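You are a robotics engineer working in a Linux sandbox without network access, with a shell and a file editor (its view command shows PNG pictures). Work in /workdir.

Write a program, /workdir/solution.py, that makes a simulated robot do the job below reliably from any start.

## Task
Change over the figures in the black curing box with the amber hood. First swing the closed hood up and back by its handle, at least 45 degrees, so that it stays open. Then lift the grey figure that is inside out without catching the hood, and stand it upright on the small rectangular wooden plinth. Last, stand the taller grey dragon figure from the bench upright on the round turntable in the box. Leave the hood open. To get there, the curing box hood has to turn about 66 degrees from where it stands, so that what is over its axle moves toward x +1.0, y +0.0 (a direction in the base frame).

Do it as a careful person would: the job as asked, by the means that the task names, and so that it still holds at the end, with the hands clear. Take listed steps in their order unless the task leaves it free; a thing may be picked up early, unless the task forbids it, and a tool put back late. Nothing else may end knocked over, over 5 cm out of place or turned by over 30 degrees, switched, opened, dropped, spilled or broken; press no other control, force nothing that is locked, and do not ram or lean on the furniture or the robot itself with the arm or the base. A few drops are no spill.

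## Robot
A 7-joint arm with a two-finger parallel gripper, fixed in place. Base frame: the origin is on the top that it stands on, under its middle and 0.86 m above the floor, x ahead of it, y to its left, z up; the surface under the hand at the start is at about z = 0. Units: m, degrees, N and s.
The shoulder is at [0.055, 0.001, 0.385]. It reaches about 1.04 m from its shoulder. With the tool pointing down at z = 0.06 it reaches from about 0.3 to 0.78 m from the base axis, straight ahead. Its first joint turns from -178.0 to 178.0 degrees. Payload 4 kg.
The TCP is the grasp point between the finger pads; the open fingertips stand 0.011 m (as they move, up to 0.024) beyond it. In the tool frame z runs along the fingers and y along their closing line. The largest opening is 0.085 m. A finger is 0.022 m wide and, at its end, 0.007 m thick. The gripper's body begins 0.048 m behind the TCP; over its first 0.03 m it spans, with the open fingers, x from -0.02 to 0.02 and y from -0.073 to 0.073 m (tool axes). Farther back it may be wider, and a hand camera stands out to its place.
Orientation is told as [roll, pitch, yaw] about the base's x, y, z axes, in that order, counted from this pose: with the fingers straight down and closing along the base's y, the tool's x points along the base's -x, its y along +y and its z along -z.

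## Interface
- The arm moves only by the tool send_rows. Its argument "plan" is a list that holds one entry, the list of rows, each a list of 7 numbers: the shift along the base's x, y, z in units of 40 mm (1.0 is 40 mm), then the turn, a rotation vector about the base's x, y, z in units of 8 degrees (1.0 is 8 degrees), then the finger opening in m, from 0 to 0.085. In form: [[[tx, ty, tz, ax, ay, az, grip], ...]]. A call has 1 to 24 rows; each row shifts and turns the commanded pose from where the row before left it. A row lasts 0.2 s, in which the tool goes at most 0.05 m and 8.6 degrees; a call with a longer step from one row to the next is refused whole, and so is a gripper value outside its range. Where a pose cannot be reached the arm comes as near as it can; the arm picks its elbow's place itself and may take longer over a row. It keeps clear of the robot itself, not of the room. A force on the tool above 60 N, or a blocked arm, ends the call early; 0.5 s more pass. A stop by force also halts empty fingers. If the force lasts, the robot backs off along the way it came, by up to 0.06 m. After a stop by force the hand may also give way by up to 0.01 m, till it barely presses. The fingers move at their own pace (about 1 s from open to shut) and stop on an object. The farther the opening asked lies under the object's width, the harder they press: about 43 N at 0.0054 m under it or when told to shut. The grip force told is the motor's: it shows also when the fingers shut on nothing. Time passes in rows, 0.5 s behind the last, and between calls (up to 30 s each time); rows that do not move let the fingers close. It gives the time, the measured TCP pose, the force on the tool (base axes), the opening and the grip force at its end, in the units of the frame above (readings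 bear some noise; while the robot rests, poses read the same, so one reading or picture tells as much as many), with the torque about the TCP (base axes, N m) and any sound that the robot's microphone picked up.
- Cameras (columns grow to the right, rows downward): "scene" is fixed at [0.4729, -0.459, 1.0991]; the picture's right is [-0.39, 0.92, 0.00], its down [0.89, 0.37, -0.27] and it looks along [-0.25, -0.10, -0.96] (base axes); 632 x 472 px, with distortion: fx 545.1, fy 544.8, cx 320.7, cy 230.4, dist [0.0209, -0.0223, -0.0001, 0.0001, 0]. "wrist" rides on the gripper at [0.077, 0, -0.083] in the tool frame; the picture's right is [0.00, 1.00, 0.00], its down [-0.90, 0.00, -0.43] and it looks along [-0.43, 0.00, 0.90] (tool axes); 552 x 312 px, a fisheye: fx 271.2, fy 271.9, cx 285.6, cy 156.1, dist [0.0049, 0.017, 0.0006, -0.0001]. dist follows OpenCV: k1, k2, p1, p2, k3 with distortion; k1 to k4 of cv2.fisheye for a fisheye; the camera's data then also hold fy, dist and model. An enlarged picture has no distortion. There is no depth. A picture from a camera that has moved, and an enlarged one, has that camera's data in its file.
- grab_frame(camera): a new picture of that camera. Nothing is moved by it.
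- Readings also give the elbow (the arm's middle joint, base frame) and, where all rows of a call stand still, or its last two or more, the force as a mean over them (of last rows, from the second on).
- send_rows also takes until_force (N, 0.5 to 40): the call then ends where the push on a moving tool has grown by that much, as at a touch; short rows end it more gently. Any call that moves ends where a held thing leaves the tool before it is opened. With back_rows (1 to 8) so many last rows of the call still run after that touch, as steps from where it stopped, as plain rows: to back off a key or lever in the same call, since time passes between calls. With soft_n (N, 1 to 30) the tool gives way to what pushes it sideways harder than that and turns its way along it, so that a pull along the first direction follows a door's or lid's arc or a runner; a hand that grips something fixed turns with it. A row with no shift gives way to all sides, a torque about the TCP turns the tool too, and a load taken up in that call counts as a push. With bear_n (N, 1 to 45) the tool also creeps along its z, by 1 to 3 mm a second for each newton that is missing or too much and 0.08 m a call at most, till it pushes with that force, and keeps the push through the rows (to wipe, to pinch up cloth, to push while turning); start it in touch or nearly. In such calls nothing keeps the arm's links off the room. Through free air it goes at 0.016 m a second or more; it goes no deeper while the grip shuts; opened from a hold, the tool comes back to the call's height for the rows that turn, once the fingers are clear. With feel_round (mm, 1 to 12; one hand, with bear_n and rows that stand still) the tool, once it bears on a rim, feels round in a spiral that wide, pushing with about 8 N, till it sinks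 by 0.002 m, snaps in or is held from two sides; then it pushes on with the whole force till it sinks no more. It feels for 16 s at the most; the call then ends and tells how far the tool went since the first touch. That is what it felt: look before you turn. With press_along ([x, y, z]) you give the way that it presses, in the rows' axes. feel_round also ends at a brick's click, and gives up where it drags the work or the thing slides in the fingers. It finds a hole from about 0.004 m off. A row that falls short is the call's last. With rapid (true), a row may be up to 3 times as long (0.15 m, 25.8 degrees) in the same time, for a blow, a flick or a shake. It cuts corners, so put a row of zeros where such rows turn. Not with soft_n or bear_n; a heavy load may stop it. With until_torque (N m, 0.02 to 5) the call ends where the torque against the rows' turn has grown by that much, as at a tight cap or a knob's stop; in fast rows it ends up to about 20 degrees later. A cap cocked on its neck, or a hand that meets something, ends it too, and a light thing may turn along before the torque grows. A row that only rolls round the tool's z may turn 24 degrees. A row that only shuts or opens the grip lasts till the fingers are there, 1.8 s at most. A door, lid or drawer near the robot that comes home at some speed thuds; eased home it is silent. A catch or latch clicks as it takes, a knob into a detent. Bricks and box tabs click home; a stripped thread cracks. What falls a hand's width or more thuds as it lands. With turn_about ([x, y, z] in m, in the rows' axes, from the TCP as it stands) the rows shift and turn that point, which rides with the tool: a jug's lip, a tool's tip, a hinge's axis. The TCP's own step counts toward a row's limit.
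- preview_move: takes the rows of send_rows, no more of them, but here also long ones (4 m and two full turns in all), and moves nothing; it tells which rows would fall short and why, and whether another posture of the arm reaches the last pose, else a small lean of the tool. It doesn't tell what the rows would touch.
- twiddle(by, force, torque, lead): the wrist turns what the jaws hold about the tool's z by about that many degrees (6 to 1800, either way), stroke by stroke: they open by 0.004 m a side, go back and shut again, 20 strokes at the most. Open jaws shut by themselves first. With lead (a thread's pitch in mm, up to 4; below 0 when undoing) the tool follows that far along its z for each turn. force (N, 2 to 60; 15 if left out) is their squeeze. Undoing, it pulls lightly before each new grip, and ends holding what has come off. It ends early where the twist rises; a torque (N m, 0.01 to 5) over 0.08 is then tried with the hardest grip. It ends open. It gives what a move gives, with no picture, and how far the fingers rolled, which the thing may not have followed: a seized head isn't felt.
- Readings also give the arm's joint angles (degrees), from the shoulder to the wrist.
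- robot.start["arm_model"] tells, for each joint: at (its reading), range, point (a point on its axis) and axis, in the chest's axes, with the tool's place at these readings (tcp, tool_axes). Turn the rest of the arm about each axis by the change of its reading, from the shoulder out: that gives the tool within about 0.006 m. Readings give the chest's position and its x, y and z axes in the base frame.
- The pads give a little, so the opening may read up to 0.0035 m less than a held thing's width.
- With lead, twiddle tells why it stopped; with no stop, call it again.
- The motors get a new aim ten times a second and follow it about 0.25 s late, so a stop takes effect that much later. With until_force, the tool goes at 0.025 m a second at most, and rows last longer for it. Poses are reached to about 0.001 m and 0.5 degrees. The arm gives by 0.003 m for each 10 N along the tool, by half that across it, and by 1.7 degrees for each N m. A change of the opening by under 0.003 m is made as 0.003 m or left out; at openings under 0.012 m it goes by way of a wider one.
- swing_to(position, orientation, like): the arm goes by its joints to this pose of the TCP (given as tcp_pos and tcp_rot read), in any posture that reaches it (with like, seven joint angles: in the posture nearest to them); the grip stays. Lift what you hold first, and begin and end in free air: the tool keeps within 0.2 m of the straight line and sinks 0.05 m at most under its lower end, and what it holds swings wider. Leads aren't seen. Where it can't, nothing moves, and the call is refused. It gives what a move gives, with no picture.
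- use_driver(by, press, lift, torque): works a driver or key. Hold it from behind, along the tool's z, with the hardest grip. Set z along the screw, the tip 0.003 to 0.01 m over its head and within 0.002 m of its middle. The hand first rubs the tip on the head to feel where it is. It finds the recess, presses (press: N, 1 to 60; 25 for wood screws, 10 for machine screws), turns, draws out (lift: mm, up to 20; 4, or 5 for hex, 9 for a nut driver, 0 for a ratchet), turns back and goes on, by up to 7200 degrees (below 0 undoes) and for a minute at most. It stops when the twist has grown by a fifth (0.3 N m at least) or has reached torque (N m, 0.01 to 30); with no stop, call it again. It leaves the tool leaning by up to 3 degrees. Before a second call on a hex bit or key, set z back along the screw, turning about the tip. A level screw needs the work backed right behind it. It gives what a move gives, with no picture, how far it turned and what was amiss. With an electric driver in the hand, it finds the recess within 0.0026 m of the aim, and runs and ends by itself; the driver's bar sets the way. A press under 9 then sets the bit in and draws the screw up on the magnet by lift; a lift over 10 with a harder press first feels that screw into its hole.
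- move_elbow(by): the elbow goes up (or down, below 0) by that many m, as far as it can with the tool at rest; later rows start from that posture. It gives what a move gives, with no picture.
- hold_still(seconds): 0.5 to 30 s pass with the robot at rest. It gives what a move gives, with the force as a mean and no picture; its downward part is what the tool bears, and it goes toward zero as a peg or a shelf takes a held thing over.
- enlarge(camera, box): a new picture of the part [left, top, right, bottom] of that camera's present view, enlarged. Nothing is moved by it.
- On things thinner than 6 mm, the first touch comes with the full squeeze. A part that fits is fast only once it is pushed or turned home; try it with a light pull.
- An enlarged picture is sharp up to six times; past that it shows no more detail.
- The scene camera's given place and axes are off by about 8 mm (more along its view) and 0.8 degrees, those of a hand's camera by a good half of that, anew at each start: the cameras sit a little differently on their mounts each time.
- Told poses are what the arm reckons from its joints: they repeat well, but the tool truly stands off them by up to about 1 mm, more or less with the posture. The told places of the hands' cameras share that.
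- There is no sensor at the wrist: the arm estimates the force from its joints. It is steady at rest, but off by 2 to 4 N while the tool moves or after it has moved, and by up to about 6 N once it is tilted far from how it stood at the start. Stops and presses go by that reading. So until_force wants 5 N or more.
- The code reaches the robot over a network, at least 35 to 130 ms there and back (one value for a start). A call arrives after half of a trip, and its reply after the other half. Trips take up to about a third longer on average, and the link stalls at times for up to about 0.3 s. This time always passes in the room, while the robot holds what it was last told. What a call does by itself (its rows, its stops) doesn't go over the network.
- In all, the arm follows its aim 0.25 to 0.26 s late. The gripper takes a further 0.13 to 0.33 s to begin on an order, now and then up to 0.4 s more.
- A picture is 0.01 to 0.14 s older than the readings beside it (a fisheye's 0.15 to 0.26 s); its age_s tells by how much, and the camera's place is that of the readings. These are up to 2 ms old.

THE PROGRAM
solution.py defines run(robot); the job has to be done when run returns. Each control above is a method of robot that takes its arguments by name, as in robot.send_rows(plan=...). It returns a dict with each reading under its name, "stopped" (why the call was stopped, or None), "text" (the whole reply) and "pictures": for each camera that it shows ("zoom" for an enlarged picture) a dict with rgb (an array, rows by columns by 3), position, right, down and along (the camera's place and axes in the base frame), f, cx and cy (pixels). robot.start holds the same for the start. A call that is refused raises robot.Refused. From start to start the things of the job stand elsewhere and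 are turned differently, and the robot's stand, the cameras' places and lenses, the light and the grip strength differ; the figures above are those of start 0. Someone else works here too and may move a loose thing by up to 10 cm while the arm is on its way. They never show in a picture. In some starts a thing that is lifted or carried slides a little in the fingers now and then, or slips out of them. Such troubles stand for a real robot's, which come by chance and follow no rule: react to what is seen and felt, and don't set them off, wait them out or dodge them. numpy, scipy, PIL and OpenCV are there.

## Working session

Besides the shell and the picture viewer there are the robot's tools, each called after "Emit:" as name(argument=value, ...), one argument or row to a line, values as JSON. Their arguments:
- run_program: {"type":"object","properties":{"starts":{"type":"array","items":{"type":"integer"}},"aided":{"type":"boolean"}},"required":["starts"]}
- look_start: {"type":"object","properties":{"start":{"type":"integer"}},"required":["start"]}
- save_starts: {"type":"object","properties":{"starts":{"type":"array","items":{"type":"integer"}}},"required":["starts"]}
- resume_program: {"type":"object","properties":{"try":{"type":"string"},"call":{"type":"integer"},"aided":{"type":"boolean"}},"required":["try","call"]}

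Start 0 reads:
t: 0.0
tcp_pos: [-0.0598, -0.3714, 0.4441]
tcp_rot: [0.1, 0.0, 0.0]
force: [0.0, 0.0, 0.0]
wrist_torque: [0.0, 0.0, 0.0]
width: 0.0851
finger_force: 0.1
joint angles: [-105.1, 10.8, 3.7, 87.4, -0.7, 81.9, -71.2]
elbow: [0.034, -0.075, 0.7981]
chest position: [0.0001, 0.0001, 0.3849]
chest axes: [[1.0, 0.0, 0.0], [0.0, 1.0, 0.0], [0.0, 0.0, 1.0]]
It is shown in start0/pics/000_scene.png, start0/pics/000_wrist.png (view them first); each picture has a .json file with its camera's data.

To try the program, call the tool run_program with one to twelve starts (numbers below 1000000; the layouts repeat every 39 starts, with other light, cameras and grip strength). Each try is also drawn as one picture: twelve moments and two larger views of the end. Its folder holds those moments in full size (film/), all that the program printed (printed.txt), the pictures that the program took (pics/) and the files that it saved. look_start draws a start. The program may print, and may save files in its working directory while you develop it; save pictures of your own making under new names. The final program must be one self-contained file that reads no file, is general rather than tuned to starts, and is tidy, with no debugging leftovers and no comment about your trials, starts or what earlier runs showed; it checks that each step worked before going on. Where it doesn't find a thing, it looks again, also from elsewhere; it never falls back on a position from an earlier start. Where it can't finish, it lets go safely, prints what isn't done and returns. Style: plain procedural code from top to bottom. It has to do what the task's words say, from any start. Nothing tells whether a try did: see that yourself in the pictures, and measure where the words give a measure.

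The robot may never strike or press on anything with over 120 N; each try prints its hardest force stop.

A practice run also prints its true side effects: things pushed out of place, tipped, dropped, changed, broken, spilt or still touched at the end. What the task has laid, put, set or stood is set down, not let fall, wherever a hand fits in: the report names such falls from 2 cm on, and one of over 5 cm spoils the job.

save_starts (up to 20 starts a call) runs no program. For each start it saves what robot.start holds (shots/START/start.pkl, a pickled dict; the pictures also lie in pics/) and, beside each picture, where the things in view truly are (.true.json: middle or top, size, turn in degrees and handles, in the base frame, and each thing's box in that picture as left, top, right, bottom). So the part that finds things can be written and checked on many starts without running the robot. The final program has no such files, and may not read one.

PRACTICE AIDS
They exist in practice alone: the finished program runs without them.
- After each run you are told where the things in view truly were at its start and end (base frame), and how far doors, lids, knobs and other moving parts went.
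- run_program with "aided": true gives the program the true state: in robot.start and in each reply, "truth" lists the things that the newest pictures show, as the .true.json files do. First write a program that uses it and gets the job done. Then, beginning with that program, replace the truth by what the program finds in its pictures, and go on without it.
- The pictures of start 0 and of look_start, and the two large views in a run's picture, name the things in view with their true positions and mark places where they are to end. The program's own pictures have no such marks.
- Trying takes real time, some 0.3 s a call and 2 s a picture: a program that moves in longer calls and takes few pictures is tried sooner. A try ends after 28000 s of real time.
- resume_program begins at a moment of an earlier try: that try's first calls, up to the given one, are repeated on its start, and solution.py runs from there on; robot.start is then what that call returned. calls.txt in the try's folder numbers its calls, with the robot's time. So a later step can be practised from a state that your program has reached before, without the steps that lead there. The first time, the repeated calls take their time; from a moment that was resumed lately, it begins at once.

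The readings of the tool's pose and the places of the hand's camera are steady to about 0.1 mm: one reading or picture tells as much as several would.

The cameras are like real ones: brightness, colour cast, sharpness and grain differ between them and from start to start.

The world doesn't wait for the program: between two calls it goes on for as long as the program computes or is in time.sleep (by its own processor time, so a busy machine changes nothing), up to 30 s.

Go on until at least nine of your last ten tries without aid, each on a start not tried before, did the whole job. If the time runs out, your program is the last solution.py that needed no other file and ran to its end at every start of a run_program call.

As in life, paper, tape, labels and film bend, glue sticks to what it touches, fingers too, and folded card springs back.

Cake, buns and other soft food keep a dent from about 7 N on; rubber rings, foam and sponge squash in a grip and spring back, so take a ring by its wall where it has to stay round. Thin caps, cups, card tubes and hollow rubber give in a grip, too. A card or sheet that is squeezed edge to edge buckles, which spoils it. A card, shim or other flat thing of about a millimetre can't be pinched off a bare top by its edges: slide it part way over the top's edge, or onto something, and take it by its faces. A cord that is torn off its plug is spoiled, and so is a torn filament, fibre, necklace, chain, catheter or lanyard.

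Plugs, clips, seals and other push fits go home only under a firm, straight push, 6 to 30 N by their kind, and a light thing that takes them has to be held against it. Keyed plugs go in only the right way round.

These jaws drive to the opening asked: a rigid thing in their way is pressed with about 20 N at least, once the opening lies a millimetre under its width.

```bash
cd /workdir; ls -laR . | head -50; cat start0/pics/*.json; nproc; free -g; python3 -c "import cv2, scipy, numpy; print(cv2.__version__, scipy.__version__, numpy.__version__)"; python3 --version; pip list 2>/dev/null
```

```text
.:
total 16
drwxr-xr-x  4 agent agent 4096 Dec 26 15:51 .
drwxr-xr-x 22 root  root  4096 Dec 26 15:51 ..
drwxr-xr-x  2 agent agent 4096 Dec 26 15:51 pics
drwxr-xr-x  3 agent agent 4096 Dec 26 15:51 start0

./pics:
total 8
drwxr-xr-x 2 agent agent 4096 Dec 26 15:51 .
drwxr-xr-x 4 agent agent 4096 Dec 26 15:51 ..

./start0:
total 12
drwxr-xr-x 3 agent agent 4096 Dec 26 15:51 .
drwxr-xr-x 4 agent agent 4096 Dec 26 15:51 ..
drwxr-xr-x 2 agent agent 4096 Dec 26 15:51 pics

./start0/pics:
total 680
drwxr-xr-x 2 agent agent   4096 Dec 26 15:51 .
drwxr-xr-x 3 agent agent   4096 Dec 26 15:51 ..
-rw-r--r-- 1 agent agent    276 Jan  1  1970 000_scene.json
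-rw-r--r-- 1 agent agent 436035 Jan  1  1970 000_scene.png
-rw-r--r-- 1 agent agent    274 Jan  1  1970 000_wrist.json
-rw-r--r-- 1 agent agent 240684 Jan  1  1970 000_wrist.png
{"position": [0.4729, -0.459, 1.0991], "right": [-0.3883, 0.9215, 0.0], "down": [0.8873, 0.3739, -0.2702], "along": [-0.249, -0.1049, -0.9628], "f": 545.1, "cx": 320.7, "cy": 230.4, "fy": 544.8, "dist": [0.0209, -0.0223, -0.0001, 0.0001, 0], "model": "radial", "age_s": 0.021}{"position": [-0.1361, -0.3705, 0.5277], "right": [0.0004, 1.0, -0.0004], "down": [0.9022, -0.0003, 0.4312], "along": [0.4312, -0.0006, -0.9022], "f": 271.2, "cx": 285.6, "cy": 156.1, "fy": 271.9, "dist": [0.0049, 0.017, 0.0006, -0.0001], "model": "fisheye", "age_s": 0.231}2
               total        used        free      shared  buff/cache   available
Mem:               3           0           3           0           0           3
Swap:              0           0           0
4.12.0 1.16.1 2.3.5
Python 3.13.15
```

View /workdir/start0/pics/000_scene.png

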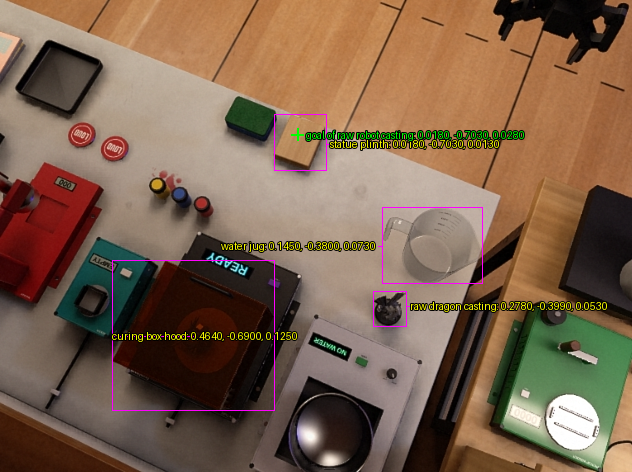

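View /workdir/start0/pics/000_wrist.png

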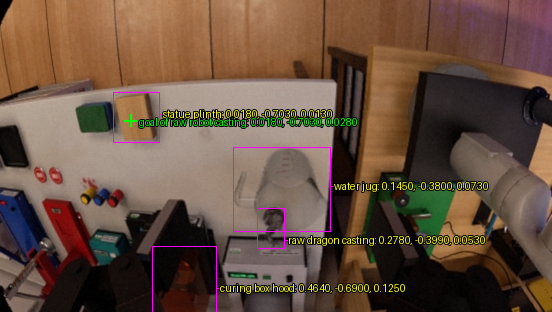

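Emit:
save_starts(
  starts=[0,1,2,3,4,5,6,7,8,9,10,11,12,13,14,15,16,17,18,19],
)

```text
shots/0: start.pkl, pics/000_scene.true.json, pics/000_wrist.true.json
shots/1: start.pkl, pics/000_scene.true.json, pics/000_wrist.true.json
shots/2: start.pkl, pics/000_scene.true.json, pics/000_wrist.true.json
shots/3: start.pkl, pics/000_scene.true.json, pics/000_wrist.true.json
shots/4: start.pkl, pics/000_scene.true.json, pics/000_wrist.true.json
shots/5: start.pkl, pics/000_scene.true.json, pics/000_wrist.true.json
shots/6: start.pkl, pics/000_scene.true.json, pics/000_wrist.true.json
shots/7: start.pkl, pics/000_scene.true.json, pics/000_wrist.true.json
shots/8: start.pkl, pics/000_scene.true.json, pics/000_wrist.true.json
shots/9: start.pkl, pics/000_scene.true.json, pics/000_wrist.true.json
shots/10: start.pkl, pics/000_scene.true.json, pics/000_wrist.true.json
shots/11: start.pkl, pics/000_scene.true.json, pics/000_wrist.true.json
shots/12: start.pkl, pics/000_scene.true.json, pics/000_wrist.true.json
shots/13: start.pkl, pics/000_scene.true.json, pics/000_wrist.true.json
shots/14: start.pkl, pics/000_scene.true.json, pics/000_wrist.true.json
shots/15: start.pkl, pics/000_scene.true.json, pics/000_wrist.true.json
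shots/16: start.pkl, pics/000_scene.true.json, pics/000_wrist.true.json
shots/17: start.pkl, pics/000_scene.true.json, pics/000_wrist.true.json
shots/18: start.pkl, pics/000_scene.true.json, pics/000_wrist.true.json
shots/19: start.pkl, pics/000_scene.true.json, pics/000_wrist.true.json
```

Emit:
look_start(
  start=1,
)

```text
t: 0.0
tcp_pos: [0.3815, -0.2568, 0.449]
tcp_rot: [0.0, 0.0, 0.0]
force: [0.0, 0.0, 0.0]
wrist_torque: [0.0, 0.0, 0.0]
width: 0.0852
finger_force: 0.0
joint angles: [-26.9, 13.5, 15.7, 83.3, -3.7, 83.7, -137.4]
elbow: [0.1469, -0.05, 0.7931]
chest position: [0.0001, -0.0001, 0.3849]
chest axes: [[1.0, 0.0, 0.0], [0.0, 1.0, 0.0], [0.0, 0.0, 1.0]]
pictures: runs/002_start1/pics/000_scene.png, runs/002_start1/pics/000_wrist.png
```

Emit:
save_starts(
  starts=[20,21,22,23,24,25,26,27,28,29,30,31,32,33,34,35,36,37,38,39],
)

```text
shots/20: start.pkl, pics/000_scene.true.json, pics/000_wrist.true.json
shots/21: start.pkl, pics/000_scene.true.json, pics/000_wrist.true.json
shots/22: start.pkl, pics/000_scene.true.json, pics/000_wrist.true.json
shots/23: start.pkl, pics/000_scene.true.json, pics/000_wrist.true.json
shots/24: start.pkl, pics/000_scene.true.json, pics/000_wrist.true.json
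shots/25: start.pkl, pics/000_scene.true.json, pics/000_wrist.true.json
shots/26: start.pkl, pics/000_scene.true.json, pics/000_wrist.true.json
shots/27: start.pkl, pics/000_scene.true.json, pics/000_wrist.true.json
shots/28: start.pkl, pics/000_scene.true.json, pics/000_wrist.true.json
shots/29: start.pkl, pics/000_scene.true.json, pics/000_wrist.true.json
shots/30: start.pkl, pics/000_scene.true.json, pics/000_wrist.true.json
shots/31: start.pkl, pics/000_scene.true.json, pics/000_wrist.true.json
shots/32: start.pkl, pics/000_scene.true.json, pics/000_wrist.true.json
shots/33: start.pkl, pics/000_scene.true.json, pics/000_wrist.true.json
shots/34: start.pkl, pics/000_scene.true.json, pics/000_wrist.true.json
shots/35: start.pkl, pics/000_scene.true.json, pics/000_wrist.true.json
shots/36: start.pkl, pics/000_scene.true.json, pics/000_wrist.true.json
shots/37: start.pkl, pics/000_scene.true.json, pics/000_wrist.true.json
shots/38: start.pkl, pics/000_scene.true.json, pics/000_wrist.true.json
shots/39: start.pkl, pics/000_scene.true.json, pics/000_wrist.true.json
```

```bash
cd /workdir; ls -R shots/0 runs; cat shots/0/pics/000_scene.true.json; echo; cat shots/0/pics/000_wrist.true.json; python3 -c "
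import pickle
d=pickle.load(open('shots/0/start.pkl','rb'))
for k,v in d.items():
    if k=='pictures':
        for c,p in v.items():
            print(c,{a:(b if a!='rgb' else b.shape) for a,b in p.items()})
    else: print(k,repr(v))
"
```

```text
runs:
002_start1

runs/002_start1:
pics

runs/002_start1/pics:
000_scene.json
000_scene.png
000_wrist.json
000_wrist.png

shots/0:
pics
start.pkl

shots/0/pics:
000_scene.json
000_scene.png
000_scene.true.json
000_wrist.json
000_wrist.png
000_wrist.true.json
{"time_s": 0.0, "things": [{"name": "curing box hood", "centre": [0.464, -0.69, 0.125], "handles": [[0.387, -0.69, 0.197]], "moves": "turns", "axis": [0.0, 1.0, 0.0], "pivot": [0.557, -0.69, 0.044], "now": -0.0, "shut_open": [0.0, 85.0], "box": [112, 260, 274, 410]}, {"name": "statue plinth", "centre": [0.018, -0.703, 0.013], "size": [0.1, 0.08, 0.025], "yaw": 2.0, "tilt": 0, "foot_top_z": [0.0, 0.025], "box": [274, 114, 326, 170]}, {"name": "raw dragon casting", "centre": [0.278, -0.399, 0.053], "size": [0.059, 0.052, 0.106], "yaw": 126.0, "tilt": 0, "foot_top_z": [0.0, 0.106], "box": [373, 291, 406, 326]}, {"name": "water jug", "centre": [0.145, -0.38, 0.073], "size": [0.173, 0.12, 0.145], "yaw": -90.0, "tilt": 0, "foot_top_z": [0.0, 0.145], "handles": [[0.145, -0.46, 0.08]], "box": [382, 207, 482, 283]}]}
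{"time_s": 0.0, "things": [{"name": "curing box hood", "centre": [0.464, -0.69, 0.125], "handles": [[0.387, -0.69, 0.197]], "moves": "turns", "axis": [0.0, 1.0, 0.0], "pivot": [0.557, -0.69, 0.044], "now": -0.0, "shut_open": [0.0, 85.0], "box": [152, 246, 216, 330]}, {"name": "statue plinth", "centre": [0.018, -0.703, 0.013], "size": [0.1, 0.08, 0.025], "yaw": 2.0, "tilt": 0, "foot_top_z": [0.0, 0.025], "box": [113, 92, 159, 142]}, {"name": "raw dragon casting", "centre": [0.278, -0.399, 0.053], "size": [0.059, 0.052, 0.106], "yaw": 126.0, "tilt": 0, "foot_top_z": [0.0, 0.106], "box": [257, 208, 284, 248]}, {"name": "water jug", "centre": [0.145, -0.38, 0.073], "size": [0.173, 0.12, 0.145], "yaw": -90.0, "tilt": 0, "foot_top_z": [0.0, 0.145], "handles": [[0.145, -0.46, 0.08]], "box": [233, 147, 330, 231]}]}stopped None
text 't: 0.0\ntcp_pos: [-0.0598, -0.3714, 0.4441]\ntcp_rot: [0.1, 0.0, 0.0]\nforce: [0.0, 0.0, 0.0]\nwrist_torque: [0.0, 0.0, 0.0]\nwidth: 0.0851\nfinger_force: 0.1\njoint angles: [-105.1, 10.8, 3.7, 87.4, -0.7, 81.9, -71.2]\nelbow: [0.034, -0.075, 0.7981]\nchest position: [0.0001, 0.0001, 0.3849]\nchest axes: [[1.0, 0.0, 0.0], [0.0, 1.0, 0.0], [0.0, 0.0, 1.0]]'
t 0.0
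tcp_pos [-0.0598, -0.3714, 0.4441]
tcp_rot [0.1, 0.0, 0.0]
force [0.0, 0.0, 0.0]
wrist_torque [0.0, 0.0, 0.0]
width 0.0851
finger_force 0.1
joint angles [-105.1, 10.8, 3.7, 87.4, -0.7, 81.9, -71.2]
elbow [0.034, -0.075, 0.7981]
chest position [0.0001, 0.0001, 0.3849]
chest axes [[1.0, 0.0, 0.0], [0.0, 1.0, 0.0], [0.0, 0.0, 1.0]]
scene {'position': array([ 0.4729, -0.459 ,  1.0991]), 'right': array([-0.3883,  0.9215,  0.    ]), 'down': array([ 0.8873,  0.3739, -0.2702]), 'along': array([-0.249 , -0.1049, -0.9628]), 'f': 545.1, 'cx': 320.7, 'cy': 230.4, 'fy': 544.8, 'dist': array([ 0.0209, -0.0223, -0.0001,  0.0001,  0.    ]), 'model': 'radial', 'age_s': 0.021, 'rgb': (472, 632, 3)}
wrist {'position': array([-0.1361, -0.3705,  0.5277]), 'right': array([ 4.e-04,  1.e+00, -4.e-04]), 'down': array([ 9.022e-01, -3.000e-04,  4.312e-01]), 'along': array([ 4.312e-01, -6.000e-04, -9.022e-01]), 'f': 271.2, 'cx': 285.6, 'cy': 156.1, 'fy': 271.9, 'dist': array([ 0.0049,  0.017 ,  0.0006, -0.0001]), 'model': 'fisheye', 'age_s': 0.231, 'rgb': (312, 552, 3)}
arm_model {'at': [-105.07, 10.78, 3.74, 87.37, -0.72, 81.93, -71.17], 'range': [[-175.0, 175.0], [-126.0, 126.0], [-175.0, 175.0], [2.0, 145.0], [-175.0, 175.0], [-117.0, 117.0], [-175.0, 175.0]], 'point': [[0.06, 0.0, -0.1283], [0.0548, 0.0014, 0.0], [0.0384, -0.035, 0.2067], [0.0342, -0.075, 0.4133], [-0.0264, -0.2723, 0.3837], [-0.0601, -0.3716, 0.3687], [-0.0598, -0.3715, 0.2013]], 'axis': [[0.0, 0.0, 1.0], [0.9656, -0.26, 0.0], [0.0486, 0.1807, -0.9823], [0.9469, -0.3213, -0.0122], [0.3197, 0.9369, 0.1415], [0.9464, -0.323, 0.0003], [-0.0006, -0.0009, 1.0]], 'slides': [False, False, False, False, False, False, False], 'tcp': [-0.0597, -0.3714, 0.0592], 'tool_axes': [[-1.0, 0.0003, -0.0006], [0.0003, 1.0, 0.0009], [0.0006, 0.0009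, -1.0]]}
```

View /workdir/runs/002_start1/pics/000_scene.png

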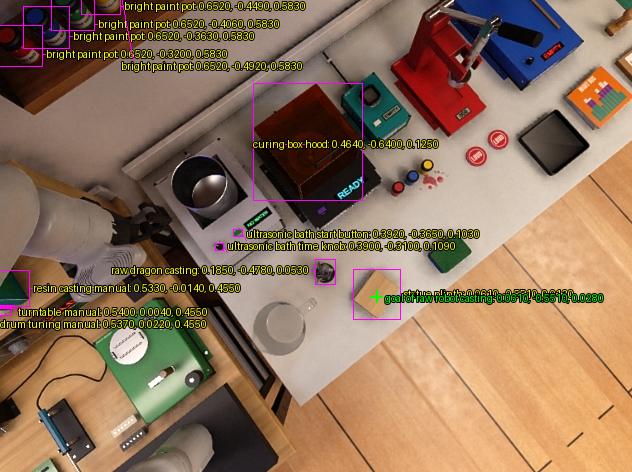

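```bash
cd /workdir; mkdir -p dev; cat > dev/summ.py <<'E'
import pickle, json, numpy as np
names=set()
for s in range(40):
    d=pickle.load(open(f'shots/{s}/start.pkl','rb'))
    T={}
    for c in ('scene','wrist'):
        for t in json.load(open(f'shots/{s}/pics/000_{c}.true.json'))['things']:
            T.setdefault(t['name'],t); T[t['name']].setdefault('cams',[]).append(c[0]); names.add(t['name'])
    h=T.get('curing box hood');p=T.get('statue plinth');g=T.get('raw dragon casting');j=T.get('water jug')
    print(s,'tcp',d['tcp_pos'],d['tcp_rot'],'cam',d['pictures']['scene']['position'], d['pictures']['scene']['along'],d['pictures']['scene']['f'])
    print('    hood',h and (h['centre'],h['handles'],h['axis'],h['pivot'],h['now'],h['shut_open'],h['cams']))
    print('    plinth',p and (p['centre'],p['size'],p['yaw'],p['cams']),'dragon',g and (g['centre'],g['size'],g['yaw'],g['cams']),'jug',j and (j['centre'],j['yaw']))
print(names)
E
python3 dev/summ.py
```

```text
0 tcp [-0.0598, -0.3714, 0.4441] [0.1, 0.0, 0.0] cam [ 0.4729 -0.459   1.0991] [-0.249  -0.1049 -0.9628] 545.1
    hood ([0.464, -0.69, 0.125], [[0.387, -0.69, 0.197]], [0.0, 1.0, 0.0], [0.557, -0.69, 0.044], -0.0, [0.0, 85.0], ['s', 'w'])
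    plinth ([0.018, -0.703, 0.013], [0.1, 0.08, 0.025], 2.0, ['s', 'w']) dragon ([0.278, -0.399, 0.053], [0.059, 0.052, 0.106], 126.0, ['s', 'w']) jug ([0.145, -0.38, 0.073], -90.0)
1 tcp [0.3815, -0.2568, 0.449] [0.0, 0.0, 0.0] cam [ 0.1549 -0.437   1.0801] [ 0.1274 -0.0972 -0.9871] 395.5
    hood ([0.464, -0.64, 0.125], [[0.387, -0.64, 0.197]], [0.0, 1.0, 0.0], [0.557, -0.64, 0.044], -0.0, [0.0, 85.0], ['s', 'w'])
    plinth ([0.061, -0.551, 0.013], [0.1, 0.08, 0.025], -75.0, ['s', 'w']) dragon ([0.185, -0.478, 0.053], [0.059, 0.052, 0.106], -42.0, ['s', 'w']) jug None
2 tcp [-0.0443, -0.3737, 0.4587] [0.0, 0.0, 0.0] cam [ 0.0599 -0.6961  1.0994] [ 0.1712  0.1851 -0.9677] 516.5
    hood ([0.464, -0.69, 0.125], [[0.387, -0.69, 0.197]], [0.0, 1.0, 0.0], [0.557, -0.69, 0.044], -0.0, [0.0, 85.0], ['s', 'w'])
    plinth ([0.083, -0.619, 0.013], [0.1, 0.08, 0.025], 14.0, ['s', 'w']) dragon ([0.082, -0.737, 0.053], [0.059, 0.052, 0.106], -74.0, ['s', 'w']) jug ([0.145, -0.38, 0.073], -90.0)
3 tcp [-0.0251, -0.3757, 0.4205] [0.0, 0.0, 0.0] cam [ 0.5157 -0.4707  1.0927] [-0.2709 -0.061  -0.9607] 489.9
    hood ([0.464, -0.64, 0.125], [[0.387, -0.64, 0.197]], [0.0, 1.0, 0.0], [0.557, -0.64, 0.044], -0.0, [0.0, 85.0], ['s', 'w'])
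    plinth ([0.182, -0.767, 0.013], [0.1, 0.08, 0.025], -56.0, ['s', 'w']) dragon ([0.135, -0.591, 0.053], [0.059, 0.052, 0.106], 70.0, ['s', 'w']) jug ([0.145, -0.33, 0.073], -90.0)
4 tcp [0.2463, -0.3885, 0.4305] [0.0, 0.0, 0.0] cam [ 0.3726 -0.5635  1.0961] [-0.1171  0.0641 -0.9911] 405.4
    hood ([0.464, -0.64, 0.125], [[0.387, -0.64, 0.197]], [0.0, 1.0, 0.0], [0.557, -0.64, 0.044], -0.0, [0.0, 85.0], ['s', 'w'])
    plinth ([0.048, -0.518, 0.013], [0.1, 0.08, 0.025], -76.0, ['s', 'w']) dragon ([0.26, -0.5, 0.053], [0.059, 0.052, 0.106], 160.0, ['s', 'w']) jug ([0.145, -0.33, 0.073], -90.0)
5 tcp [-0.0862, -0.4145, 0.4225] [0.0, 0.0, 0.0] cam [ 0.4772 -0.36    1.0795] [-0.2671 -0.2145 -0.9395] 635.6
    hood ([0.464, -0.64, 0.125], [[0.387, -0.64, 0.197]], [0.0, 1.0, 0.0], [0.557, -0.64, 0.044], -0.0, [0.0, 85.0], ['s', 'w'])
    plinth ([0.11, -0.724, 0.013], [0.1, 0.08, 0.025], -178.0, ['s', 'w']) dragon ([0.153, -0.822, 0.053], [0.059, 0.052, 0.106], 5.0, ['s', 'w']) jug ([0.145, -0.33, 0.073], -90.0)
6 tcp [0.1383, -0.3991, 0.4586] [0.0, 0.0, 0.0] cam [-0.0111 -0.5692  1.0412] [ 0.3365  0.0944 -0.9369] 488.2
    hood ([0.464, -0.64, 0.125], [[0.387, -0.64, 0.197]], [0.0, 1.0, 0.0], [0.557, -0.64, 0.044], -0.0, [0.0, 85.0], ['s', 'w'])
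    plinth ([0.05, -0.57, 0.013], [0.1, 0.08, 0.025], -93.0, ['s', 'w']) dragon ([0.258, -0.459, 0.053], [0.059, 0.052, 0.106], 101.0, ['s', 'w']) jug ([0.145, -0.33, 0.073], -90.0)
7 tcp [0.4045, -0.363, 0.4209] [-0.1, 0.0, 0.0] cam [ 0.1076 -0.6204  1.0913] [ 0.1663  0.1696 -0.9714] 543.4
    hood ([0.464, -0.64, 0.125], [[0.387, -0.64, 0.197]], [0.0, 1.0, 0.0], [0.557, -0.64, 0.044], -0.0, [0.0, 85.0], ['s', 'w'])
    plinth ([0.034, -0.499, 0.013], [0.1, 0.08, 0.025], -25.0, ['s', 'w']) dragon ([0.187, -0.496, 0.053], [0.059, 0.052, 0.106], 1.0, ['s', 'w']) jug ([0.145, -0.33, 0.073], -90.0)
8 tcp [0.1498, -0.3449, 0.5033] [0.0, 0.0, 0.0] cam [ 0.4642 -0.5539  1.0761] [-0.2068  0.0459 -0.9773] 401.4
    hood ([0.464, -0.69, 0.125], [[0.387, -0.69, 0.197]], [0.0, 1.0, 0.0], [0.557, -0.69, 0.044], -0.0, [0.0, 85.0], ['s', 'w'])
    plinth ([0.03, -0.674, 0.013], [0.1, 0.08, 0.025], -90.0, ['s', 'w']) dragon ([0.179, -0.789, 0.053], [0.059, 0.052, 0.106], -16.0, ['s', 'w']) jug ([0.145, -0.38, 0.073], -90.0)
9 tcp [0.1553, -0.3937, 0.4147] [0.0, 0.0, 0.0] cam [ 0.1498 -0.8325  1.0696] [ 0.1213  0.3592 -0.9253] 530.0
    hood ([0.464, -0.69, 0.125], [[0.387, -0.69, 0.197]], [0.0, 1.0, 0.0], [0.557, -0.69, 0.044], -0.0, [0.0, 85.0], ['s', 'w'])
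    plinth ([-0.001, -0.521, 0.013], [0.1, 0.08, 0.025], 175.0, ['s', 'w']) dragon ([0.251, -0.591, 0.053], [0.059, 0.052, 0.106], 154.0, ['s', 'w']) jug ([0.145, -0.38, 0.073], -90.0)
10 tcp [0.0469, -0.3731, 0.464] [0.0, 0.0, 0.1] cam [ 0.4918 -0.6101  1.0818] [-0.2383  0.086  -0.9674] 421.8
    hood ([0.464, -0.64, 0.125], [[0.387, -0.64, 0.197]], [0.0, 1.0, 0.0], [0.557, -0.64, 0.044], -0.0, [0.0, 85.0], ['s', 'w'])
    plinth ([0.022, -0.612, 0.013], [0.1, 0.08, 0.025], -43.0, ['s', 'w']) dragon ([0.203, -0.623, 0.053], [0.059, 0.052, 0.106], -107.0, ['s', 'w']) jug ([0.145, -0.33, 0.073], -90.0)
11 tcp [0.4151, -0.3416, 0.4346] [0.0, -0.1, 0.2] cam [ 0.1644 -0.6014  1.0695] [ 0.1343  0.1113 -0.9847] 540.1
    hood ([0.464, -0.64, 0.125], [[0.387, -0.64, 0.197]], [0.0, 1.0, 0.0], [0.557, -0.64, 0.044], -0.0, [0.0, 85.0], ['s', 'w'])
    plinth ([0.095, -0.563, 0.013], [0.1, 0.08, 0.025], 86.0, ['s', 'w']) dragon ([0.101, -0.705, 0.053], [0.059, 0.052, 0.106], 96.0, ['s', 'w']) jug None
12 tcp [0.4081, -0.2119, 0.4147] [0.0, 0.0, 0.0] cam [ 0.5177 -0.6871  1.0633] [-0.189   0.0983 -0.977 ] 540.5
    hood ([0.464, -0.69, 0.125], [[0.387, -0.69, 0.197]], [0.0, 1.0, 0.0], [0.557, -0.69, 0.044], -0.0, [0.0, 85.0], ['s', 'w'])
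    plinth ([0.218, -0.672, 0.013], [0.1, 0.08, 0.025], -157.0, ['s', 'w']) dragon ([0.278, -0.504, 0.053], [0.059, 0.052, 0.106], -72.0, ['s', 'w']) jug None
13 tcp [0.015, -0.3756, 0.4281] [0.0, 0.0, 0.0] cam [ 0.4315 -0.7055  1.1198] [-0.2095  0.136  -0.9683] 447.4
    hood ([0.464, -0.64, 0.125], [[0.387, -0.64, 0.197]], [0.0, 1.0, 0.0], [0.557, -0.64, 0.044], -0.0, [0.0, 85.0], ['s', 'w'])
    plinth ([0.1, -0.795, 0.013], [0.1, 0.08, 0.025], -122.0, ['s', 'w']) dragon ([0.039, -0.508, 0.053], [0.059, 0.052, 0.106], -153.0, ['s', 'w']) jug ([0.145, -0.33, 0.073], -90.0)
14 tcp [0.4401, -0.133, 0.4397] [0.0, 0.0, 0.0] cam [ 0.0527 -0.1981  1.1046] [ 0.3427 -0.2819 -0.8962] 476.3
    hood ([0.464, -0.69, 0.125], [[0.387, -0.69, 0.197]], [0.0, 1.0, 0.0], [0.557, -0.69, 0.044], -0.0, [0.0, 85.0], ['s', 'w'])
    plinth ([0.061, -0.654, 0.013], [0.1, 0.08, 0.025], 160.0, ['s', 'w']) dragon ([0.024, -0.481, 0.053], [0.059, 0.052, 0.106], -151.0, ['s', 'w']) jug None
15 tcp [0.4429, -0.1227, 0.4586] [-0.1, 0.1, 0.0] cam [ 0.1516 -0.5956  1.0991] [ 0.2787  0.1292 -0.9517] 493.6
    hood ([0.464, -0.64, 0.125], [[0.387, -0.64, 0.197]], [0.0, 1.0, 0.0], [0.557, -0.64, 0.044], -0.0, [0.0, 85.0], ['s', 'w'])
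    plinth ([0.214, -0.689, 0.013], [0.1, 0.08, 0.025], -11.0, ['s', 'w']) dragon ([0.292, -0.37, 0.053], [0.059, 0.052, 0.106], 156.0, ['s', 'w']) jug None
16 tcp [-0.11, -0.3604, 0.4314] [0.0, 0.0, 0.0] cam [ 0.2616 -0.845   1.1095] [-0.0099  0.3465 -0.938 ] 574.9
    hood ([0.464, -0.69, 0.125], [[0.387, -0.69, 0.197]], [0.0, 1.0, 0.0], [0.557, -0.69, 0.044], -0.0, [0.0, 85.0], ['s', 'w'])
    plinth ([0.008, -0.71, 0.013], [0.1, 0.08, 0.025], 99.0, ['s', 'w']) dragon ([0.084, -0.529, 0.053], [0.059, 0.052, 0.106], 159.0, ['s', 'w']) jug ([0.145, -0.38, 0.073], -90.0)
17 tcp [0.3152, -0.3355, 0.4231] [-0.1, -0.1, 0.0] cam [ 0.475  -0.5214  1.0505] [-0.1711 -0.1108 -0.979 ] 643.9
    hood ([0.464, -0.69, 0.125], [[0.387, -0.69, 0.197]], [0.0, 1.0, 0.0], [0.557, -0.69, 0.044], -0.0, [0.0, 85.0], ['s', 'w'])
    plinth ([0.22, -0.692, 0.013], [0.1, 0.08, 0.025], -27.0, ['s', 'w']) dragon ([0.056, -0.621, 0.053], [0.059, 0.052, 0.106], 36.0, ['s', 'w']) jug ([0.145, -0.38, 0.073], -90.0)
18 tcp [0.4098, -0.1286, 0.4527] [0.0, -0.1, 0.0] cam [ 0.4553 -0.4112  1.1575] [-0.2126 -0.1895 -0.9586] 643.9
    hood ([0.464, -0.64, 0.125], [[0.387, -0.64, 0.197]], [0.0, 1.0, 0.0], [0.557, -0.64, 0.044], -0.0, [0.0, 85.0], ['s', 'w'])
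    plinth ([0.016, -0.691, 0.013], [0.1, 0.08, 0.025], 21.0, ['s', 'w']) dragon ([0.177, -0.784, 0.053], [0.059, 0.052, 0.106], 170.0, ['s', 'w']) jug None
19 tcp [0.036, -0.3745, 0.4621] [0.0, 0.0, 0.0] cam [ 0.3121 -0.2337  1.0657] [-0.0441 -0.3734 -0.9266] 616.8
    hood ([0.464, -0.64, 0.125], [[0.387, -0.64, 0.197]], [0.0, 1.0, 0.0], [0.557, -0.64, 0.044], -0.0, [0.0, 85.0], ['s', 'w'])
    plinth ([0.124, -0.55, 0.013], [0.1, 0.08, 0.025], 141.0, ['s', 'w']) dragon ([0.007, -0.704, 0.053], [0.059, 0.052, 0.106], 66.0, ['s', 'w']) jug ([0.145, -0.33, 0.073], -90.0)
20 tcp [0.4235, -0.1798, 0.4609] [0.0, -0.1, 0.0] cam [ 0.1675 -0.628   1.1349] [ 0.1633  0.173  -0.9713] 447.5
    hood ([0.464, -0.64, 0.125], [[0.387, -0.64, 0.197]], [0.0, 1.0, 0.0], [0.557, -0.64, 0.044], -0.0, [0.0, 85.0], ['s', 'w'])
    plinth ([0.051, -0.643, 0.013], [0.1, 0.08, 0.025], -34.0, ['s', 'w']) dragon ([0.19, -0.568, 0.053], [0.059, 0.052, 0.106], 24.0, ['s', 'w']) jug None
21 tcp [0.049, -0.4569, 0.406] [0.0, 0.0, 0.0] cam [ 0.2641 -0.713   1.064 ] [ 0.0514  0.1571 -0.9862] 606.0
    hood ([0.464, -0.69, 0.125], [[0.387, -0.69, 0.197]], [0.0, 1.0, 0.0], [0.557, -0.69, 0.044], -0.0, [0.0, 85.0], ['s', 'w'])
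    plinth ([0.206, -0.631, 0.013], [0.1, 0.08, 0.025], 145.0, ['s', 'w']) dragon ([0.042, -0.678, 0.053], [0.059, 0.052, 0.106], -23.0, ['s', 'w']) jug ([0.145, -0.38, 0.073], -90.0)
22 tcp [0.2808, -0.3637, 0.4193] [0.1, -0.1, -0.1] cam [ 0.516  -0.5368  1.0654] [-0.1943 -0.0124 -0.9809] 571.6
    hood ([0.464, -0.69, 0.125], [[0.387, -0.69, 0.197]], [0.0, 1.0, 0.0], [0.557, -0.69, 0.044], -0.0, [0.0, 85.0], ['s', 'w'])
    plinth ([0.183, -0.692, 0.013], [0.1, 0.08, 0.025], 126.0, ['s', 'w']) dragon ([0.129, -0.564, 0.053], [0.059, 0.052, 0.106], 1.0, ['s', 'w']) jug ([0.145, -0.38, 0.073], -90.0)
23 tcp [0.3022, -0.3065, 0.4381] [0.0, 0.0, 0.0] cam [ 0.4988 -0.4278  1.0794] [-0.2206 -0.1063 -0.9695] 643.9
    hood ([0.464, -0.64, 0.125], [[0.387, -0.64, 0.197]], [0.0, 1.0, 0.0], [0.557, -0.64, 0.044], -0.0, [0.0, 85.0], ['s', 'w'])
    plinth ([0.189, -0.533, 0.013], [0.1, 0.08, 0.025], 142.0, ['s', 'w']) dragon ([0.031, -0.644, 0.053], [0.059, 0.052, 0.106], -122.0, ['s', 'w']) jug ([0.145, -0.33, 0.073], -90.0)
24 tcp [0.4152, -0.1969, 0.4033] [0.0, 0.0, 0.0] cam [ 0.0396 -0.2532  1.116 ] [ 0.2799 -0.2301 -0.9321] 432.2
    hood ([0.464, -0.64, 0.125], [[0.387, -0.64, 0.197]], [0.0, 1.0, 0.0], [0.557, -0.64, 0.044], -0.0, [0.0, 85.0], ['s', 'w'])
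    plinth ([0.0, -0.611, 0.013], [0.1, 0.08, 0.025], 148.0, ['s', 'w']) dragon ([0.199, -0.544, 0.053], [0.059, 0.052, 0.106], -129.0, ['s', 'w']) jug None
25 tcp [0.3135, -0.3364, 0.4453] [0.0, 0.0, 0.0] cam [ 0.2002 -0.6145  1.1095] [ 0.0876  0.1212 -0.9888] 497.2
    hood ([0.464, -0.64, 0.125], [[0.387, -0.64, 0.197]], [0.0, 1.0, 0.0], [0.557, -0.64, 0.044], -0.0, [0.0, 85.0], ['s', 'w'])
    plinth ([0.104, -0.738, 0.013], [0.1, 0.08, 0.025], 78.0, ['s', 'w']) dragon ([0.21, -0.579, 0.053], [0.059, 0.052, 0.106], -29.0, ['s', 'w']) jug ([0.145, -0.33, 0.073], -90.0)
26 tcp [0.4082, -0.2019, 0.4073] [0.0, 0.0, 0.0] cam [ 0.4093 -0.3044  1.0819] [-0.1018 -0.3615 -0.9268] 643.9
    hood ([0.464, -0.69, 0.125], [[0.387, -0.69, 0.197]], [0.0, 1.0, 0.0], [0.557, -0.69, 0.044], -0.0, [0.0, 85.0], ['s', 'w'])
    plinth ([0.185, -0.64, 0.013], [0.1, 0.08, 0.025], 168.0, ['s', 'w']) dragon ([-0.006, -0.524, 0.053], [0.059, 0.052, 0.106], 144.0, ['s', 'w']) jug None
27 tcp [0.0442, -0.3736, 0.4678] [0.0, 0.0, 0.0] cam [ 0.2937 -0.2639  1.0463] [-0.03   -0.4225 -0.9059] 611.7
    hood ([0.464, -0.69, 0.125], [[0.387, -0.69, 0.197]], [0.0, 1.0, 0.0], [0.557, -0.69, 0.044], -0.0, [0.0, 85.0], ['s', 'w'])
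    plinth ([0.207, -0.707, 0.013], [0.1, 0.08, 0.025], -155.0, ['s', 'w']) dragon ([0.07, -0.529, 0.053], [0.059, 0.052, 0.106], 27.0, ['s', 'w']) jug ([0.145, -0.38, 0.073], -90.0)
28 tcp [0.1505, -0.4349, 0.4347] [-0.1, 0.0, 0.0] cam [ 0.0777 -0.5692  1.0446] [ 0.2537  0.0565 -0.9656] 482.6
    hood ([0.464, -0.64, 0.125], [[0.387, -0.64, 0.197]], [0.0, 1.0, 0.0], [0.557, -0.64, 0.044], -0.0, [0.0, 85.0], ['s', 'w'])
    plinth ([0.078, -0.621, 0.013], [0.1, 0.08, 0.025], 95.0, ['s', 'w']) dragon ([0.183, -0.528, 0.053], [0.059, 0.052, 0.106], -176.0, ['s', 'w']) jug ([0.145, -0.33, 0.073], -90.0)
29 tcp [-0.004, -0.3764, 0.4869] [0.0, 0.0, 0.0] cam [ 0.2427 -0.2615  1.0491] [-0.0012 -0.3949 -0.9187] 582.6
    hood ([0.464, -0.69, 0.125], [[0.387, -0.69, 0.197]], [0.0, 1.0, 0.0], [0.557, -0.69, 0.044], -0.0, [0.0, 85.0], ['s', 'w'])
    plinth ([0.039, -0.59, 0.013], [0.1, 0.08, 0.025], 104.0, ['s', 'w']) dragon ([0.116, -0.7, 0.053], [0.059, 0.052, 0.106], 16.0, ['s', 'w']) jug ([0.145, -0.38, 0.073], -90.0)
30 tcp [0.4364, -0.1628, 0.4558] [-0.1, 0.0, 0.1] cam [ 0.3597 -0.3188  1.1035] [-0.1314 -0.2233 -0.9659] 543.5
    hood ([0.464, -0.64, 0.125], [[0.387, -0.64, 0.197]], [0.0, 1.0, 0.0], [0.557, -0.64, 0.044], -0.0, [0.0, 85.0], ['s', 'w'])
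    plinth ([0.042, -0.505, 0.013], [0.1, 0.08, 0.025], -90.0, ['s', 'w']) dragon ([0.19, -0.527, 0.053], [0.059, 0.052, 0.106], -146.0, ['s', 'w']) jug None
31 tcp [0.3673, -0.2767, 0.4975] [0.0, 0.0, 0.0] cam [ 0.1981 -0.3622  1.0836] [ 0.0843 -0.1718 -0.9815] 453.5
    hood ([0.464, -0.64, 0.125], [[0.387, -0.64, 0.197]], [0.0, 1.0, 0.0], [0.557, -0.64, 0.044], -0.0, [0.0, 85.0], ['s', 'w'])
    plinth ([0.044, -0.529, 0.013], [0.1, 0.08, 0.025], -178.0, ['s', 'w']) dragon ([0.157, -0.59, 0.053], [0.059, 0.052, 0.106], 170.0, ['s', 'w']) jug None
32 tcp [0.1533, -0.4336, 0.4343] [0.0, 0.0, 0.0] cam [ 0.0259 -0.7052  1.0549] [ 0.2946  0.1262 -0.9473] 510.1
    hood ([0.464, -0.69, 0.125], [[0.387, -0.69, 0.197]], [0.0, 1.0, 0.0], [0.557, -0.69, 0.044], -0.0, [0.0, 85.0], ['s', 'w'])
    plinth ([0.095, -0.732, 0.013], [0.1, 0.08, 0.025], -142.0, ['s', 'w']) dragon ([0.15, -0.521, 0.053], [0.059, 0.052, 0.106], 170.0, ['s', 'w']) jug ([0.145, -0.38, 0.073], -90.0)
33 tcp [0.371, -0.3308, 0.4629] [0.0, 0.0, 0.0] cam [ 0.2775 -0.517   1.1175] [ 0.0228 -0.0171 -0.9996] 556.1
    hood ([0.464, -0.64, 0.125], [[0.387, -0.64, 0.197]], [0.0, 1.0, 0.0], [0.557, -0.64, 0.044], -0.0, [0.0, 85.0], ['s', 'w'])
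    plinth ([0.086, -0.567, 0.013], [0.1, 0.08, 0.025], -89.0, ['s', 'w']) dragon ([0.192, -0.847, 0.053], [0.059, 0.052, 0.106], 82.0, ['s', 'w']) jug None
34 tcp [-0.0872, -0.4562, 0.401] [0.0, 0.0, 0.0] cam [ 0.3046 -0.6044  1.0905] [-0.0691  0.0819 -0.9942] 466.9
    hood ([0.464, -0.64, 0.125], [[0.387, -0.64, 0.197]], [0.0, 1.0, 0.0], [0.557, -0.64, 0.044], -0.0, [0.0, 85.0], ['s', 'w'])
    plinth ([0.049, -0.572, 0.013], [0.1, 0.08, 0.025], -174.0, ['s', 'w']) dragon ([0.13, -0.687, 0.053], [0.059, 0.052, 0.106], -76.0, ['s', 'w']) jug ([0.145, -0.33, 0.073], -90.0)
35 tcp [0.3061, -0.3582, 0.4129] [0.0, 0.0, 0.0] cam [ 0.4045 -0.5605  1.1673] [-0.1298  0.044  -0.9906] 456.0
    hood ([0.464, -0.64, 0.125], [[0.387, -0.64, 0.197]], [0.0, 1.0, 0.0], [0.557, -0.64, 0.044], -0.0, [0.0, 85.0], ['s', 'w'])
    plinth ([0.107, -0.78, 0.013], [0.1, 0.08, 0.025], -29.0, ['s', 'w']) dragon ([-0.006, -0.351, 0.053], [0.059, 0.052, 0.106], 64.0, ['s', 'w']) jug ([0.145, -0.33, 0.073], -90.0)
36 tcp [0.1745, -0.4253, 0.4273] [0.0, 0.0, 0.0] cam [ 0.1638 -0.5048  1.0738] [ 0.2062 -0.1797 -0.9619] 643.9
    hood ([0.464, -0.64, 0.125], [[0.387, -0.64, 0.197]], [0.0, 1.0, 0.0], [0.557, -0.64, 0.044], -0.0, [0.0, 85.0], ['s', 'w'])
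    plinth ([0.167, -0.864, 0.013], [0.1, 0.08, 0.025], -103.0, ['s', 'w']) dragon ([0.044, -0.757, 0.053], [0.059, 0.052, 0.106], 10.0, ['s', 'w']) jug ([0.145, -0.33, 0.073], -90.0)
37 tcp [0.1966, -0.3207, 0.4632] [0.0, 0.0, 0.0] cam [ 0.1945 -0.827   1.061 ] [ 0.0701  0.3307 -0.9411] 552.6
    hood ([0.464, -0.64, 0.125], [[0.387, -0.64, 0.197]], [0.0, 1.0, 0.0], [0.557, -0.64, 0.044], -0.0, [0.0, 85.0], ['s', 'w'])
    plinth ([0.008, -0.657, 0.013], [0.1, 0.08, 0.025], -90.0, ['s', 'w']) dragon ([0.29, -0.428, 0.053], [0.059, 0.052, 0.106], -58.0, ['s', 'w']) jug ([0.145, -0.33, 0.073], -90.0)
38 tcp [0.0624, -0.3709, 0.4343] [0.0, 0.0, 0.0] cam [ 0.2336 -0.8222  1.0697] [ 0.093   0.3075 -0.947 ] 643.9
    hood ([0.464, -0.64, 0.125], [[0.387, -0.64, 0.197]], [0.0, 1.0, 0.0], [0.557, -0.64, 0.044], -0.0, [0.0, 85.0], ['s', 'w'])
    plinth ([0.127, -0.687, 0.013], [0.1, 0.08, 0.025], 1.0, ['s', 'w']) dragon ([0.012, -0.418, 0.053], [0.059, 0.052, 0.106], 46.0, ['s', 'w']) jug ([0.145, -0.33, 0.073], -90.0)
39 tcp [0.1374, -0.4391, 0.4174] [-0.1, 0.0, 0.0] cam [ 0.0332 -0.7099  1.0842] [ 0.2314  0.1411 -0.9626] 526.5
    hood ([0.464, -0.69, 0.125], [[0.387, -0.69, 0.197]], [0.0, 1.0, 0.0], [0.557, -0.69, 0.044], -0.0, [0.0, 85.0], ['s', 'w'])
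    plinth ([0.018, -0.703, 0.013], [0.1, 0.08, 0.025], 2.0, ['s', 'w']) dragon ([0.278, -0.399, 0.053], [0.059, 0.052, 0.106], 126.0, ['s', 'w']) jug ([0.145, -0.38, 0.073], -90.0)
{'ultrasonic bath time knob', 'water jug', 'curing box hood', 'pickup winder crank', 'patch wiring manual', 'pickup winder zero button', 'raw dragon casting', 'curing box start button', 'turntable manual', 'resin casting manual', 'mic placement manual', 'drum tuning manual', 'pickup winder wire spool', 'statue plinth', 'bright paint pot', 'soldering station power switch', 'soldering station heat knob', 'valve data manual', 'room acoustics manual', 'ultrasonic bath start button', 'cleaning tank', 'tape deck manual'}
```

```bash
cd /workdir; cat > dev/mont.py <<'E'
import pickle, numpy as np, cv2
for b in range(0,40,6):
    ims=[]
    for s in range(b,b+6):
        if s>=40: ims.append(np.zeros_like(ims[0])); continue
        d=pickle.load(open(f'shots/{s}/start.pkl','rb'))
        im=d['pictures']['scene']['rgb'][:,:,::-1].copy()
        im=cv2.resize(im,(632,472))
        cv2.putText(im,str(s),(5,25),0,0.9,(0,255,0),2)
        ims.append(im)
    cv2.imwrite(f'dev/m{b}.png',np.vstack([np.hstack(ims[:3]),np.hstack(ims[3:])]))
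E
python3 dev/mont.py
```

```text
(no output)
```

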